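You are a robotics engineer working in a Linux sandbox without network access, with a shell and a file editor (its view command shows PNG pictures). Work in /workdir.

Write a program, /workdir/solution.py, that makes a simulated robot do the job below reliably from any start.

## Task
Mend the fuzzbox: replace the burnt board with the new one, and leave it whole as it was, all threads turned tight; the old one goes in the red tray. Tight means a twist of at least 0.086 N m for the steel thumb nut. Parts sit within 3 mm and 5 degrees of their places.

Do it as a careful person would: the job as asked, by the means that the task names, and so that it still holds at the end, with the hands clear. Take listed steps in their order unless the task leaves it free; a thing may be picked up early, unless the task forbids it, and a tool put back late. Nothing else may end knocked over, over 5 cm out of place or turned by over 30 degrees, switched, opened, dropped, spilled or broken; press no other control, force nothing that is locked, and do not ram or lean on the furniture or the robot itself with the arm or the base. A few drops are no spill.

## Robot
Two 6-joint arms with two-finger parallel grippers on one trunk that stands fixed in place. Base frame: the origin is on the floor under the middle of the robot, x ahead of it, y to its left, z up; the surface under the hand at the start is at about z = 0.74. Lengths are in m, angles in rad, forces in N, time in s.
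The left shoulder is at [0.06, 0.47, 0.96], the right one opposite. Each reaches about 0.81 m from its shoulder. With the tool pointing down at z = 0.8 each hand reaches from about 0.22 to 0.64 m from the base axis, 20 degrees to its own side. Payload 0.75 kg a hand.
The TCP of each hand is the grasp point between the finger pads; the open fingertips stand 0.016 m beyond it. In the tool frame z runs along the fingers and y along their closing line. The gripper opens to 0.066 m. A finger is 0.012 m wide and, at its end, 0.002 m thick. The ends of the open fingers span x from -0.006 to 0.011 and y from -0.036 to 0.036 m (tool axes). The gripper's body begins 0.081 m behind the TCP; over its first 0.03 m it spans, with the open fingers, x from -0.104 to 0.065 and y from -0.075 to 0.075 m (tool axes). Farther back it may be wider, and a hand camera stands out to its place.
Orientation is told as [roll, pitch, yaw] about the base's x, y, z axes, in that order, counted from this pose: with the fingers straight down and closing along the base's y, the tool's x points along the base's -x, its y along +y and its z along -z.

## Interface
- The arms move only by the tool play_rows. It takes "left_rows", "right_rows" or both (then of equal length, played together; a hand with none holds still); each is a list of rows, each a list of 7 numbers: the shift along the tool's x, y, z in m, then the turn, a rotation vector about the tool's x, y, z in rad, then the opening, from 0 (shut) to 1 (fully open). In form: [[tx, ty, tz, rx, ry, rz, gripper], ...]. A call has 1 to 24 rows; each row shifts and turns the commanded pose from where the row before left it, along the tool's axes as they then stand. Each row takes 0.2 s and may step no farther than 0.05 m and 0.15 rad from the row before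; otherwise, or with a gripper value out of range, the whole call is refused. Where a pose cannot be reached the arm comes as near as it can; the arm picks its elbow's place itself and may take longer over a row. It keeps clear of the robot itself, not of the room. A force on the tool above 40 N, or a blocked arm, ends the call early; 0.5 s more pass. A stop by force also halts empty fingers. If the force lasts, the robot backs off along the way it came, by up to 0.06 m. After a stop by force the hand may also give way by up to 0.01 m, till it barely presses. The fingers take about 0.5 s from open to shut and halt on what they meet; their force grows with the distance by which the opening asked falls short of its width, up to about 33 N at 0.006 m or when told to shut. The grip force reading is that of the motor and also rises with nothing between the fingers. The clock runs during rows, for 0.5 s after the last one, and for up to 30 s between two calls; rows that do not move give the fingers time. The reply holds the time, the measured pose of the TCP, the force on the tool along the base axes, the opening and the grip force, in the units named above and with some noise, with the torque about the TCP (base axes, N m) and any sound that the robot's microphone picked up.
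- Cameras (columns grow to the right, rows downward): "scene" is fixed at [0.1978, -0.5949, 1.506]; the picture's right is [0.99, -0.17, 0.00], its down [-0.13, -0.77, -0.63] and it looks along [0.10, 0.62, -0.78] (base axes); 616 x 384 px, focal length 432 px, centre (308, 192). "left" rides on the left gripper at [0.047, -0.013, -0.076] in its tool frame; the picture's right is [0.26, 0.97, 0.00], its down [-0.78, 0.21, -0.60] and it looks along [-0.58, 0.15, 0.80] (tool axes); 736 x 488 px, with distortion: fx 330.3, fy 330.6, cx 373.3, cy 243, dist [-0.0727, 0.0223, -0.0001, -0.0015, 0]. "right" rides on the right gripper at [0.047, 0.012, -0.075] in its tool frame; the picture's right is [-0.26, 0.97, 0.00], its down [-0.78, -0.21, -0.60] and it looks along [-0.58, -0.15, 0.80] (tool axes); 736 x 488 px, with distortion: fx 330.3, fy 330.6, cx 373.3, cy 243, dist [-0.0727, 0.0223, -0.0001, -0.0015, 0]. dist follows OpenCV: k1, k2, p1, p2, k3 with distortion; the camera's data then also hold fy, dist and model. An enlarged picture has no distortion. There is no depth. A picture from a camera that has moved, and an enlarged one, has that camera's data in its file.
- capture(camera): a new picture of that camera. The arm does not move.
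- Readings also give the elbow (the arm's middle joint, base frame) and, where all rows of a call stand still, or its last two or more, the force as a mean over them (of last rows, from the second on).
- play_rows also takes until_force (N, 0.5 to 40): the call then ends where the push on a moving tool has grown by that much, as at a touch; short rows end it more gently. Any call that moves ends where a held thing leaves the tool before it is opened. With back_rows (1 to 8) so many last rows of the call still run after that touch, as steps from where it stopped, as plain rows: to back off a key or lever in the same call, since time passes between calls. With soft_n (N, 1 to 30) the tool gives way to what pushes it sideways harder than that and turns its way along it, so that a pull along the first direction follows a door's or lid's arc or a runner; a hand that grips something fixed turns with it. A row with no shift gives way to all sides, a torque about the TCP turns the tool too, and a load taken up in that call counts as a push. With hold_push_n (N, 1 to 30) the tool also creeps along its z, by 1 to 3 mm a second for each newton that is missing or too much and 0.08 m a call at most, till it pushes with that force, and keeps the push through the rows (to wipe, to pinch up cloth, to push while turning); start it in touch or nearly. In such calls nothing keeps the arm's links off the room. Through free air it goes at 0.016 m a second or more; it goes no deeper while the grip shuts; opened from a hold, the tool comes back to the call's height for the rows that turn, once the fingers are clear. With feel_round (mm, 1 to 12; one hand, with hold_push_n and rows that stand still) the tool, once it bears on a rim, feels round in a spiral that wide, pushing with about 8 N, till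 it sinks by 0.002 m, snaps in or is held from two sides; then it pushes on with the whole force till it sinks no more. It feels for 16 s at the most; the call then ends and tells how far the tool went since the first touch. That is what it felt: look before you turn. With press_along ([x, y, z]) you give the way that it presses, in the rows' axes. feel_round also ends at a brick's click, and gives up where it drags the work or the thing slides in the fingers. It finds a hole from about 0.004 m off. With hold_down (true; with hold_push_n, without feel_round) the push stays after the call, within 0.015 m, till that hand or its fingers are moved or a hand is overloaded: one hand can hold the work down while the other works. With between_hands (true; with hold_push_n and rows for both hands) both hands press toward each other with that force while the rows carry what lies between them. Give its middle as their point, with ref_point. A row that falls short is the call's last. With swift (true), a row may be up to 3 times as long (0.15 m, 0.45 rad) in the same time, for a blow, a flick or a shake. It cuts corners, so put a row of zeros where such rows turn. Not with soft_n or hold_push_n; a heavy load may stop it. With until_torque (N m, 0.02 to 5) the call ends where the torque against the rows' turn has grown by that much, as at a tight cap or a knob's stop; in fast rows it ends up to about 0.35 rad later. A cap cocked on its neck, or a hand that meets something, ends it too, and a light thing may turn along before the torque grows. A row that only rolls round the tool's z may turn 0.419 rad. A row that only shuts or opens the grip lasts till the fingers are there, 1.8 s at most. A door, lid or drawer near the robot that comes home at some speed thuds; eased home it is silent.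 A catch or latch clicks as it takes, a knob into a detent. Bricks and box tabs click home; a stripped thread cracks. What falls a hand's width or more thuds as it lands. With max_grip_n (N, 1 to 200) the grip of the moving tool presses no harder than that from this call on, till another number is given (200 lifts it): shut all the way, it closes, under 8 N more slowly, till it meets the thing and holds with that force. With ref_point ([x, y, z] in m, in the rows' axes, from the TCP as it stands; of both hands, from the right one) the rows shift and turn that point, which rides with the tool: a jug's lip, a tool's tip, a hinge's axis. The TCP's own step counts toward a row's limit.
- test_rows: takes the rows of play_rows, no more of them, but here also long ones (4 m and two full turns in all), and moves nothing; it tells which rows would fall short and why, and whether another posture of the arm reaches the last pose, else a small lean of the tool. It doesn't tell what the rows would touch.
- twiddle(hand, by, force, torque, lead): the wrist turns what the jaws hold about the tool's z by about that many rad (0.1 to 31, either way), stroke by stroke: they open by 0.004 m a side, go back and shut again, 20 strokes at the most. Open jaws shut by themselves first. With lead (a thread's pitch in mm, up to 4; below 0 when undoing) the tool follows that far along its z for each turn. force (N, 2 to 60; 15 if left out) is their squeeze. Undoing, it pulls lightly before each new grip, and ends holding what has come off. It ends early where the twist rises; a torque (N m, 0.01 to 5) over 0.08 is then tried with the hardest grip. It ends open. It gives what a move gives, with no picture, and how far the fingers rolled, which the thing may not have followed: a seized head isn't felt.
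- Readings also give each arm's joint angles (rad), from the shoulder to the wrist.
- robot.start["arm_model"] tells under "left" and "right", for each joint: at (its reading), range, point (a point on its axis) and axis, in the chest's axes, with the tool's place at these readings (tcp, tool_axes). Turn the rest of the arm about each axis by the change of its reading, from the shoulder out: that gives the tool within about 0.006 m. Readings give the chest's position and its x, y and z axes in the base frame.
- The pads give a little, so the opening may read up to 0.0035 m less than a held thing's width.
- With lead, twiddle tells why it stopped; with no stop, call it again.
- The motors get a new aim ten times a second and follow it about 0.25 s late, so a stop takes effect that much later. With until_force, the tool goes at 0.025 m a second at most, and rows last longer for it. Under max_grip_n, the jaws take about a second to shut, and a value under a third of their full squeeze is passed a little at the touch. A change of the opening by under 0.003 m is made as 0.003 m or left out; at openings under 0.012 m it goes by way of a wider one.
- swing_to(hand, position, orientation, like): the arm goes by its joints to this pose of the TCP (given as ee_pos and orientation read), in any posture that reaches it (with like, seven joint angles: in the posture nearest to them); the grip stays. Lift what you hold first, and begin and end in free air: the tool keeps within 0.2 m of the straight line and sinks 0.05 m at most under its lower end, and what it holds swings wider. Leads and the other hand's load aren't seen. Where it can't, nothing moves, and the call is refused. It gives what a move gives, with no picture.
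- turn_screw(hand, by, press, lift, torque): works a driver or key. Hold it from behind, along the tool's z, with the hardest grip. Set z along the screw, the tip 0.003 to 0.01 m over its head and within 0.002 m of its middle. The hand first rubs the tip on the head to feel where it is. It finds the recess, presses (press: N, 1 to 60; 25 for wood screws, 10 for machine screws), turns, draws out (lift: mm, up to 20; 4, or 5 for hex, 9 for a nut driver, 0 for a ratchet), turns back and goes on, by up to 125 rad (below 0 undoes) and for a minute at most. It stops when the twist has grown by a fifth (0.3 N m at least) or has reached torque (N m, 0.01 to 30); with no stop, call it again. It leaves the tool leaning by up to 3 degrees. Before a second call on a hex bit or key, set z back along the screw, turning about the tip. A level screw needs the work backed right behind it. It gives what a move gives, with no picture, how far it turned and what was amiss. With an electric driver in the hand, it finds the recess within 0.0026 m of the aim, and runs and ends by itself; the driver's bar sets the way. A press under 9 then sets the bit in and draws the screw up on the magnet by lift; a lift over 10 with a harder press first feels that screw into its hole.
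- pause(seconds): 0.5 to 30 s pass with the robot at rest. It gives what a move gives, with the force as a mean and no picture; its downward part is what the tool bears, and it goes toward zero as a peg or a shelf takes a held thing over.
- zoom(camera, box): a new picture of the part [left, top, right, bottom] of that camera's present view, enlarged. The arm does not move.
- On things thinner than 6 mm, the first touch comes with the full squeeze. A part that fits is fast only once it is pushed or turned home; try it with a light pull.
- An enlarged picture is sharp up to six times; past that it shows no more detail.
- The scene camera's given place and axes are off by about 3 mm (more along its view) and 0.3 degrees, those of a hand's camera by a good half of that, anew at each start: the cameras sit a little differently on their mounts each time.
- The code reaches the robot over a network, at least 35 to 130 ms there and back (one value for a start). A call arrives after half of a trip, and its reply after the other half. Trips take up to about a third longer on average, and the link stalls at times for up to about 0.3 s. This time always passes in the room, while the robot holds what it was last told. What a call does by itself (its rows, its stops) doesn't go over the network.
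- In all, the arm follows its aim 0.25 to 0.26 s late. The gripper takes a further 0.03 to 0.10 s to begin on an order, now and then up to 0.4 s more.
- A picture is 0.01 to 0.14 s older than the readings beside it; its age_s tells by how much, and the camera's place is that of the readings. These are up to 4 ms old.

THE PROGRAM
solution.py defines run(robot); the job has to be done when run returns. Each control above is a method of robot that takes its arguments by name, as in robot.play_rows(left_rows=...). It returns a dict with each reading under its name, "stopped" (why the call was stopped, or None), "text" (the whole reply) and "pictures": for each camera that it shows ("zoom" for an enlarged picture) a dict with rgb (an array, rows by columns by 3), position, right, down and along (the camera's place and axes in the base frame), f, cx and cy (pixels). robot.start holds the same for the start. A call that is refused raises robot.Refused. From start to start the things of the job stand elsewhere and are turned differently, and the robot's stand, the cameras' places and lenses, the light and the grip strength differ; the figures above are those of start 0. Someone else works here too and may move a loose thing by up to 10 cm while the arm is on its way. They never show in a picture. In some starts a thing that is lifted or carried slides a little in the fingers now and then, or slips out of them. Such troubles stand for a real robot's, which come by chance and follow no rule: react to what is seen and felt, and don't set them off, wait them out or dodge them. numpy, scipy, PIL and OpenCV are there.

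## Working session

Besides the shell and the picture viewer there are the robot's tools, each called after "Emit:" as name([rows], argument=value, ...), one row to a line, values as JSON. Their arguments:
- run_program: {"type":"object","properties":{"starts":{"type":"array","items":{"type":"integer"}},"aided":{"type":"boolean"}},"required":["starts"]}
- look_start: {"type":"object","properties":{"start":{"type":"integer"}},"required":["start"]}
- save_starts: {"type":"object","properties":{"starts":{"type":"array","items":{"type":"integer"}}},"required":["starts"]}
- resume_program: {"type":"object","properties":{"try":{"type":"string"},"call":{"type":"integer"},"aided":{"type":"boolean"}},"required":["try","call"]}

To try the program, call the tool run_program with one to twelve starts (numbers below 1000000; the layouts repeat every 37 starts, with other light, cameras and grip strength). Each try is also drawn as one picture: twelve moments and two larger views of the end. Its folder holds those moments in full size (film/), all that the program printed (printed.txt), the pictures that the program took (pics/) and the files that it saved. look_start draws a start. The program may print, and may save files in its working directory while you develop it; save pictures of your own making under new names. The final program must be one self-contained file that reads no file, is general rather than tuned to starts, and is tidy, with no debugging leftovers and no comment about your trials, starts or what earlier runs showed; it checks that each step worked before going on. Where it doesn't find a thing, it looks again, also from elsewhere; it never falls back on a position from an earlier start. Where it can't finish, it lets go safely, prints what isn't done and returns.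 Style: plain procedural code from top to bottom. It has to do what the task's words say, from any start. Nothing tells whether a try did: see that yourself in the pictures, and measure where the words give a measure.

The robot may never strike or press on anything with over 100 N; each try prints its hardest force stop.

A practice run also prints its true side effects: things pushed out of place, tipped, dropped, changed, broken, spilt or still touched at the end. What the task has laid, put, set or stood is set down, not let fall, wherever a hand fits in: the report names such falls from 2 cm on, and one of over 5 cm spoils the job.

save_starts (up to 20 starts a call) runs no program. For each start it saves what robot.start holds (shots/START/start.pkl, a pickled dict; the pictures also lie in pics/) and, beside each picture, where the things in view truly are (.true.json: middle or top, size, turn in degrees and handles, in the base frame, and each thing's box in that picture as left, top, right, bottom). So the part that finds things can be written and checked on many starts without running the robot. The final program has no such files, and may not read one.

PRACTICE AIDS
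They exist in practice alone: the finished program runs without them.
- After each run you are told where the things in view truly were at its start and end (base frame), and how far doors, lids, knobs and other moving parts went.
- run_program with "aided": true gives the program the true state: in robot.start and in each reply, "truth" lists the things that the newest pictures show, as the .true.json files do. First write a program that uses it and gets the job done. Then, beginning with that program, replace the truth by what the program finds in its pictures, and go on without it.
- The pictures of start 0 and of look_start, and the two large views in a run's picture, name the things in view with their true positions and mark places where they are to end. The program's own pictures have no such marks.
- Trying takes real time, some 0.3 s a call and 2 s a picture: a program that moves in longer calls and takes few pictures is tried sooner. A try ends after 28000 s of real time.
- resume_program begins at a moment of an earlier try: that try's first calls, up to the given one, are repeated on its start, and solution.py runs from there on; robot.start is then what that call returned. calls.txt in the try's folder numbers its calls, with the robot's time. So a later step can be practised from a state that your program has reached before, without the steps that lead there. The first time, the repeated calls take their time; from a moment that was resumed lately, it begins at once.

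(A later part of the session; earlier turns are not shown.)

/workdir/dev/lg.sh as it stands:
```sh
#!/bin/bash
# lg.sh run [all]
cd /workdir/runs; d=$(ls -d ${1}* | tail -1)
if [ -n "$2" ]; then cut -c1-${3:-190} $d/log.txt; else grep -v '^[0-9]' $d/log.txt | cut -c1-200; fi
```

```bash
cd /workdir/dev; cat harness.py; cat show.py; cat lint.py; cat tru.py; ls; ls ../runs | tail -12; ls ../shots | wc -l
```

```text
"""dev harness: builds the program from parts, logs calls and fits, checkpoints stages"""
import glob,pickle,types,os,sys,time,re,numpy as np,cv2
np.set_printoptions(suppress=True,linewidth=250,precision=4)
def load():
    M=types.ModuleType('M')
    M.note=lambda *a,**k:None
    for f in sorted(glob.glob('/workdir/dev/parts/*.py')): exec(compile(open(f).read(),f,'exec'),M.__dict__)
    return M
STD=re.compile(r'^(clock|chest|stops so far|(left|right)(_ee_pos|_mean|_orientation|_contact_force|_wrist_torque|_gripper_|_joint|_elbow| joints allow))')
class Proxy:
    def __init__(s,robot,M,n=0):
        s.r=robot;s.start=robot.start;s.Refused=robot.Refused;s.n=n;s.f=open('log.txt','w');s.M=M;s.truth=robot.start.get('truth');s.t0=time.time()
        M.note=s.note;os.makedirs('views',exist_ok=True);s.fits=[];s.known={}
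        look=M.look
        def look2(arm,*a,**k):
            v=look(arm,*a,**k);v['n']=s.n
            d={k:x for k,x in v.items() if k not in('rgb','free')};d.update(img=cv2.imencode('.png',s.rgb)[1],free=cv2.imencode('.png',v['free'])[1],tool=arm.pose,width=arm.width,hand=arm.name,pic=s.pic,who=[sys._getframe(i).f_code.co_name for i in(1,2,3)])
            pickle.dump(d,open('views/%03d.pkl'%s.n,'wb'));return v
        M.look=look2;fit=M.fit
        def fit2(view,shape,guess,*a,**k):
            o=fit(view,shape,guess,*a,**k);who=sys._getframe(1).f_code.co_name
            if who not in('locate','<genexpr>'): pickle.dump((view.get('n'),who,getattr(sys._getframe(1).f_locals.get('part'),'name',''),shape,guess,o[0],o[1]),open('locs.pkl','ab'))
            if who not in('locate','<genexpr>'): s.note('  fit',view.get('n'),who,'sup %.2f'%o[1],'d',(M.difference(o[0],guess)*[1e3,1e3,1e3,57.3,57.3,57.3]).round(1))
            return o
        M.fit=fit2;loc=M.locate
        def loc2(view,shape,gs,*a,**k):
            o=loc(view,shape,gs,*a,**k);fr=sys._getframe(1);t=fr.f_locals.get('thing') or fr.f_locals.get('box') or fr.f_locals.get('part')
            if o[0] is None: s.note('  locate none');return o
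            pickle.dump((view.get('n'),fr.f_code.co_name,t.name,shape,t.pose,o[0],o[1]),open('locs.pkl','ab'))
            s.note('  see',view.get('n'),fr.f_code.co_name,t.name[4:],'sup %.2f'%o[1],'at',(o[0][:3,3]*1e3).round(1),'d',(M.difference(o[0],t.pose)*[1e3,1e3,1e3,57.3,57.3,57.3]).round(1));return o
        M.locate=loc2
    def note(s,*a,picture=None):
        print(*a,file=s.f,flush=True)
        if picture:
            b,al,p=picture;im=np.dstack([b*160,b*160,b*160+al*80]).astype(np.uint8).copy()
            if p.spot is not None:
                P=s.M.carry(p.spot,s.M.prism(s.M.oblong(*p.size),0));cv2.polylines(im,[cv2.convexHull(np.c_[(P[:,1]+.72)/.004,(P[:,0]-.1)/.004].astype(np.int32))],True,(0,255,0),1)
            cv2.imwrite('map_%03d.png'%s.n,im[::-1,::-1])
    def __reduce__(s): return (int,())
    def __getattr__(s,name):
        def call(**k):
            try: r=getattr(s.r,name)(**k)
            except s.Refused as e: s.n+=1;s.note(s.n,name,'REFUSED',e);raise
            s.n+=1
            if r.get('truth'):
                s.truth=r['truth']
                for t in s.truth:
                    if 'centre' in t and not any(k in t['name'] for k in('plug','lead','mat')):
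                        L=s.known.setdefault(t['name'],[]);c=np.array(t['centre'])
                        if c[2]<0.775 and all(np.linalg.norm(c-o)>0.006 for o in L): L.append(c);s.note('   truth',t['name'],t['centre'],t.get('yaw'),t.get('tilt'))
            if r.get('pictures'): s.pic=dict(list(r['pictures'].values())[0]);s.rgb=np.asarray(s.pic.pop('rgb'),np.uint8)
            h=getattr(sys._getframe(1).f_locals.get('arm'),'name','left')
            if 'clock' in r:
                fr=sys._getframe(1)
                while fr.f_code.co_name in('play','move','travel','descend','bear','grip','roll'): fr=fr.f_back
                s.note(s.n,'%.0fs'%r['clock'],fr.f_code.co_name,h[0],*([name] if name!='play_rows' else []),*['%s=%s'%(a,b) for a,b in k.items() if 'rows' not in a and a not in('hand','position','like','orientation')],(np.array(r[h+'_ee_pos'])*1e3).round(1),'F',np.round(r[h+'_contact_force']).astype(int),'Tz',r[h+'_wrist_torque'][2],'w %.1f/%.0f'%(r[h+'_gripper_width']*1e3,r[h+'_gripper_force']),*[l for l in r['text'].split('\n') if not STD.match(l)],*(['STOP'] if r['stopped'] else []))
            elif name=='test_rows': s.note(s.n,name,r['text'])
            return r
        return call
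    def save(s,tag,state): pickle.dump((s.n,state),open('ck_%s.pkl'%tag,'wb'))
    def tell(s,*keys):
        for t in s.truth or []:
            if any(k in t['name'] for k in keys) and 'centre' in t: s.note('   truth',t['name'],t['centre'],t.get('size'),t.get('yaw'),t.get('tilt'))
def getview(M,run,n):
    d=pickle.load(open(f'/workdir/runs/{run}/views/{n:03d}.pkl','rb'))
    v=M.make_view(dict(d['pic'],rgb=cv2.imdecode(d['img'],1)),d['pose']);v.update(d);v['free']=cv2.imdecode(d['free'],0);return v
def getfits(run):
    f=open('/workdir/runs/'+run+'/locs.pkl','rb');L=[]
    while True:
        try:L.append(pickle.load(f))
        except EOFError:return L
"""show.py run cols scale n..."""
import sys;sys.path.insert(0,'/workdir/dev')
from harness import *;from dbg import draw;from mont import mont
M=load();ims=[]
run=os.path.basename(sorted(glob.glob('/workdir/runs/'+sys.argv[1]+'*'))[-1])
for a in sys.argv[4:]:
    if ':' in a: r,a=a.split(':');run=os.path.basename(sorted(glob.glob('/workdir/runs/'+r+'*'))[0])
    F=getfits(run);n=int(a);v=getview(M,run,n);im=np.clip(v['rgb'][:,:,::-1]+(1-v['free'][...,None])*np.array([25,0,0]),0,255).astype(np.uint8)
    for m,who,name,shape,g,p,s in F:
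        if m!=n: continue
        if who=='check_hold': p=v['tool']@p
        for u in M.project(v,M.carry(p,M.outline(v,shape,p)[0])): cv2.circle(im,tuple(np.round(u*16).astype(int)),12,(0,255,0) if who!='check_hold' else (255,255,0),-1,cv2.LINE_AA,4)
        cv2.putText(im,'%s %d %s %.2f'%(run,n,name,s),(5,20 if who=='check_hold' else 40),0,.55,(0,255,255),2)
    ims.append(im)
mont(ims,int(sys.argv[2]),float(sys.argv[3]))
import sys,glob,builtins,dis,types,ast
src=open(sys.argv[1]).read() if len(sys.argv)>1 else ''.join(open(f).read() for f in sorted(glob.glob('/workdir/dev/parts/*.py')))
G={};code=compile(src,'x','exec');exec(code,G);used=set()
def walk(c):
    for i in dis.get_instructions(c):
        if i.opname in('LOAD_GLOBAL','LOAD_NAME'):
            used.add(i.argval)
            if i.argval not in G and not hasattr(builtins,i.argval) and (i.argval!='note' or len(sys.argv)>1): print('undefined',i.argval,'in',c.co_name)
    if c is not code:
        for v in c.co_varnames+c.co_cellvars:
            if v in G: print('shadows',v,'in',c.co_name)
    for k in c.co_consts:
        if isinstance(k,types.CodeType): walk(k)
walk(code);print('unused',[k for k in G if k not in used and k[:2]!='__'])
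print('long',[i+1 for i,l in enumerate(src.split('\n')) if len(l)>120 and 'note(' not in l])
import pickle,json
def truth(i):
    T={}
    for c in ['scene','left','right']:
        for t in json.load(open(f'/workdir/shots/{i}/pics/000_{c}.true.json'))['things']:
            if 'centre' in t: T[(t['name'],tuple(t['centre']))]=t
    return list(T.values())
def start(i): return pickle.load(open(f'/workdir/shots/{i}/start.pkl','rb'))
__pycache__
an1.py
an2.py
an3.py
an4.py
an5.py
ba.py
base0.py
dbg.py
ed.py
eng.py
fing.py
go.sh
harness.py
hdr.py
kin.py
lay.py
lg.sh
lint.py
main.py
mont.py
parts
parts_v1
sh1.py
show.py
tru.py
vis0.py
x1.py
032_start8
033_start0
033_start22
033_start26
034_start22
034_start32
035_start38
035_start47
035_start49
035_start55
035_start59
035_start69
37
```

```bash
cd /workdir/dev; ./lg.sh 035_start59 | head -80
```

```text
===== 0 get_bearings the fuzzbox
   truth fuzzbox case [0.387, 0.12, 0.769] -80.0 0
   truth new board [0.266, 0.356, 0.756] -65.0 0
   truth blue spares tray [0.266, 0.356, 0.746] -65.0 0
   truth red tray [0.309, -0.131, 0.752] -104.0 0
  see 4 scan fuzzbox sup 0.91 at [380.8 132.7 780.4] d [ -9.2 102.7  -2.6  -1.4   2.  -78.5]
  see 7 calibrate fuzzbox sup 0.88 at [385.2 130.6 778.8] d [ 4.4 -2.2 -4.2 -0.1  2.   0.8]
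  see 10 calibrate fuzzbox sup 0.83 at [396.4 128.1 783.8] d [ 1.1 -3.4  0.8  0.2  0.6  0.1]
  see 13 calibrate fuzzbox sup 0.80 at [396.5 126.3 782.3] d [-1.2 -2.7 -0.7  0.2 -0.1 -0. ]
  see 16 calibrate fuzzbox sup 0.78 at [398.4 127.3 783.6] d [-0.2  0.2  0.6 -0.  -0.2 -0.1]
  see 19 calibrate fuzzbox sup 0.87 at [397.6 126.6 783. ] d [-1.  -0.4 -0.   0.5  0.2  0. ]
  see 22 calibrate fuzzbox sup 0.81 at [398.4 126.5 783.6] d [-0.1  0.2  0.6 -0.1  0.  -0.2]
  see 25 calibrate fuzzbox sup 0.77 at [398.7 126.4 782.5] d [ 0.2  0.2 -0.5 -0.1 -0.3 -0. ]
calib left 7 2.29 [  0.    2.8  -2.8 -29.2 -30.9 -22.   -0.   -0.    1.5  -0.8  -0.4  -1.9   0.1   3.2   0.1] [0.3985 0.1262 0.783 ]
  see 30 calibrate fuzzbox sup 0.70 at [398.1 117.9 774.6] d [-0.5 -8.3 -8.4 -2.2 -2.7 -0.9]
  see 33 calibrate fuzzbox sup 0.82 at [396.6 127.1 784.5] d [-1.9  0.9  1.5  0.2 -0.2  0.1]
  see 36 calibrate fuzzbox sup 0.55 at [398.4 127.  784.2] d [-0.1  0.8  1.2 -0.1  0.2  0.3]
  see 39 calibrate fuzzbox sup 0.49 at [399.1 125.9 782.6] d [ 0.6 -0.3 -0.4 -0.   0.2 -0.1]
  see 42 calibrate fuzzbox sup 0.83 at [398.2 125.6 782.7] d [-0.3 -0.5 -0.3 -0.6 -0.1  0.1]
  see 45 calibrate fuzzbox sup 0.73 at [398.7 125.3 782.4] d [ 0.3 -0.8 -0.6 -0.3 -0.1 -0.1]
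  see 48 calibrate fuzzbox sup 0.44 at [398.7 125.8 783.3] d [ 0.3 -0.4  0.3 -0.2  0.2 -0.5]
calib right 4 1.37 [ -7.   -7.7  -5.4  64.    0.7 -24.1  15.8  -2.2   1.1   0.8   1.   -0.3  -2.9   2.3  -0.1] [0.3984 0.1262 0.783 ]
  see 51 scan fuzzbox sup 0.88 at [399.  126.3 780.8] d [ 9.  96.3 -2.2 -0.4 -0.4 -0.3]
  see 56 calibrate fuzzbox sup 0.87 at [398.5 126.1 782.3] d [-0.5 -0.2 -0.7 -0.4 -0.   0.3]
  see 59 calibrate fuzzbox sup 0.81 at [397.7 127.9 783.6] d [ 1.  -2.8  0.6  0.2  0.6  0.1]
  see 62 calibrate fuzzbox sup 0.80 at [396.4 126.5 782. ] d [-1.2 -2.3 -1.   0.2  0.  -0.1]
  see 65 calibrate fuzzbox sup 0.78 at [398.4 127.1 783.4] d [-0.1  0.2  0.4 -0.2 -0.1 -0.1]
  see 68 calibrate fuzzbox sup 0.86 at [397.7 126.2 783. ] d [-0.8 -0.6 -0.   0.5  0.1  0.1]
  see 71 calibrate fuzzbox sup 0.81 at [398.4 126.2 783.4] d [-0.1  0.2  0.4  0.   0.  -0.2]
  see 74 calibrate fuzzbox sup 0.78 at [398.7 126.1 782.3] d [ 0.2  0.2 -0.7 -0.  -0.3 -0.1]
calib left 7 2.13 [  0.1   1.9  -3.5 -29.  -30.1 -17.8  -0.   -0.    1.2  -0.9  -0.7  -1.7  -0.6   3.2   0.1] [0.3985 0.1259 0.783 ]
  see 79 calibrate fuzzbox sup 0.67 at [398.2 126.2 782.7] d [-0.4  0.3 -0.3 -0.1  0.1 -0.4]
  see 82 calibrate fuzzbox sup 0.84 at [396.7 126.7 784. ] d [-1.9  0.8  1.   0.4 -0.2  0.2]
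  see 85 calibrate fuzzbox sup 0.53 at [398.8 126.5 784.4] d [0.3 0.6 1.4 0.  0.2 0.3]
  see 88 calibrate fuzzbox sup 0.47 at [399.1 125.9 782.6] d [ 0.6 -0.1 -0.4  0.   0.1 -0.2]
  see 91 calibrate fuzzbox sup 0.82 at [398.7 125.6 783. ] d [ 0.2 -0.3  0.  -0.4 -0.4 -0.1]
  see 94 calibrate fuzzbox sup 0.73 at [399.  125.1 782.3] d [ 0.5 -0.8 -0.7 -0.3 -0.1 -0.1]
  see 97 calibrate fuzzbox sup 0.45 at [398.5 125.7 783. ] d [ 0.  -0.3 -0.  -0.1  0.3 -0.3]
calib right 4 1.24 [ -3.8  -6.4  -5.1  64.9  -1.7 -25.9  17.8  -3.6   1.6   0.9   0.9  -0.6  -2.6   2.5  -0.1] [0.3985 0.1259 0.783 ]
  see 100 scan fuzzbox sup 0.90 at [398.8 126.2 781.1] d [ 8.8 96.2 -1.9 -0.6 -0.3 -0. ]
TROUBLE get_bearings it found no way there; nothing moved
  see 108 scan fuzzbox sup 0.90 at [398.3 126.7 783.2] d [  8.3  96.7   0.2  -0.1  -0.2 -79.4]
  see 111 calibrate fuzzbox sup 0.91 at [398.4 126.  782.6] d [ 0.2 -0.7 -0.4 -0.3 -0.1  0.2]
  see 114 calibrate fuzzbox sup 0.82 at [397.9 127.5 783.6] d [ 1.4 -2.7  0.6  0.2  0.6  0.1]
  see 117 calibrate fuzzbox sup 0.82 at [396.5 126.2 782.1] d [-1.1 -2.2 -0.9  0.2 -0.  -0.1]
  see 120 calibrate fuzzbox sup 0.79 at [398.5 127.  783.1] d [ 0.2  0.3  0.1 -0.1 -0.1 -0.1]
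  see 123 calibrate fuzzbox sup 0.87 at [398.  126.1 783.2] d [-0.4 -0.7  0.2  0.4  0.1  0.1]
  see 126 calibrate fuzzbox sup 0.82 at [398.3 126.2 783.1] d [-0.2  0.1  0.1  0.  -0.  -0.2]
  see 129 calibrate fuzzbox sup 0.76 at [398.7 125.9 782.5] d [ 0.2 -0.1 -0.5 -0.1 -0.3 -0.1]
calib left 7 1.76 [  0.    1.9  -2.1 -28.9 -31.5 -20.8   0.   -0.    1.5  -0.9  -0.5  -1.6  -0.7   3.1   0.1] [0.3984 0.126  0.783 ]
  see 134 calibrate fuzzbox sup 0.71 at [398.4 126.5 782.5] d [-0.1  0.5 -0.5 -0.   0.   0. ]
  see 137 calibrate fuzzbox sup 0.84 at [396.8 126.5 784.8] d [-1.6  0.4  1.8  0.3 -0.2  0.1]
  see 140 calibrate fuzzbox sup 0.55 at [398.5 126.7 784. ] d [ 0.1  0.7  1.  -0.   0.2  0.3]
  see 143 calibrate fuzzbox sup 0.47 at [398.9 126.  782.2] d [ 0.5 -0.  -0.8 -0.   0.1 -0.2]
  see 146 calibrate fuzzbox sup 0.83 at [397.8 125.4 782.6] d [-0.6 -0.7 -0.4 -0.5 -0.2  0. ]
  see 149 calibrate fuzzbox sup 0.71 at [398.7 125.1 782. ] d [ 0.3 -0.9 -1.  -0.2 -0.1 -0.1]
  see 152 calibrate fuzzbox sup 0.45 at [398.5 125.9 783.3] d [ 0.2 -0.2  0.3 -0.   0.4 -0.3]
calib right 4 1.84 [ -5.   -8.5  -4.1  65.1   0.2 -24.4  17.2  -3.    1.1   0.7   1.   -0.2  -3.    2.1  -0.1] [0.3984 0.1261 0.783 ]
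  see 155 scan fuzzbox sup 0.88 at [399.  126.1 781.1] d [ 9.  96.1 -1.9 -0.2 -0.3 -0.2]
  see 160 calibrate fuzzbox sup 0.91 at [398.3 126.  782.7] d [-0.6 -0.1 -0.3 -0.4 -0.   0.3]
  see 163 calibrate fuzzbox sup 0.82 at [398.2 127.5 783.1] d [ 1.5 -2.8  0.1  0.1  0.6  0.1]
  see 166 calibrate fuzzbox sup 0.79 at [396.8 126.3 781.8] d [-0.9 -2.  -1.2  0.2  0.  -0.1]
  see 169 calibrate fuzzbox sup 0.79 at [398.6 126.9 783.2] d [-0.   0.4  0.2 -0.1 -0.2 -0.1]
  see 172 calibrate fuzzbox sup 0.87 at [398.3 126.2 782.9] d [-0.2 -0.4 -0.1  0.4  0.1  0.1]
  see 175 calibrate fuzzbox sup 0.80 at [398.5 126.5 783.4] d [-0.1  0.5  0.4  0.  -0.  -0.1]
  see 178 calibrate fuzzbox sup 0.77 at [398.8 126.  782.5] d [ 0.1  0.  -0.5 -0.  -0.3 -0.1]
calib left 7 1.87 [  0.    1.9  -2.8 -29.4 -30.8 -20.2   0.   -0.    1.3  -1.   -0.6  -1.7  -0.5   3.3   0.1] [0.3986 0.126  0.783 ]
  see 183 calibrate fuzzbox sup 0.68 at [398.  126.4 782.1] d [-0.6  0.5 -0.9 -0.1  0.2 -0.2]
  see 186 calibrate fuzzbox sup 0.82 at [397.  126.7 784.7] d [-1.6  0.7  1.7  0.4 -0.2  0.2]
  see 189 calibrate fuzzbox sup 0.55 at [398.8 126.1 784.3] d [ 0.3  0.1  1.3 -0.   0.2  0.3]
  see 192 calibrate fuzzbox sup 0.49 at [399.2 125.6 782.9] d [ 0.6 -0.4 -0.1 -0.   0.1 -0.2]
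  see 195 calibrate fuzzbox sup 0.85 at [398.6 125.5 782.7] d [-0.  -0.5 -0.3 -0.5 -0.4 -0.1]
  see 198 calibrate fuzzbox sup 0.74 at [398.8 125.  782.6] d [ 0.2 -1.  -0.4 -0.3 -0.  -0. ]
  see 201 calibrate fuzzbox sup 0.42 at [398.5 125.9 783.3] d [-0.1 -0.1  0.3 -0.1  0.2 -0.3]
calib right 4 1.55 [ -4.5  -7.5  -5.7  64.3  -0.2 -24.5  17.3  -3.6   1.1   0.7   1.   -0.4  -2.7   2.2  -0.1] [0.3986 0.126  0.783 ]
  see 204 scan fuzzbox sup 0.87 at [397.5 127.5 784.9] d [ 7.5 97.5  1.9  0.3  0.4  0. ]
TROUBLE get_bearings it found no way there; nothing moved
  see 212 scan fuzzbox sup 0.90 at [398.6 126.5 783.1] d [  8.6  96.5   0.1  -0.2  -0.4 -79.5]
  see 215 calibrate fuzzbox sup 0.91 at [398.6 126.1 782.1] d [-0.1 -0.4 -0.9 -0.4 -0.1  0.1]
  see 218 calibrate fuzzbox sup 0.83 at [397.8 128.  783.8] d [ 1.2 -2.9  0.8  0.3  0.5  0.2]
```

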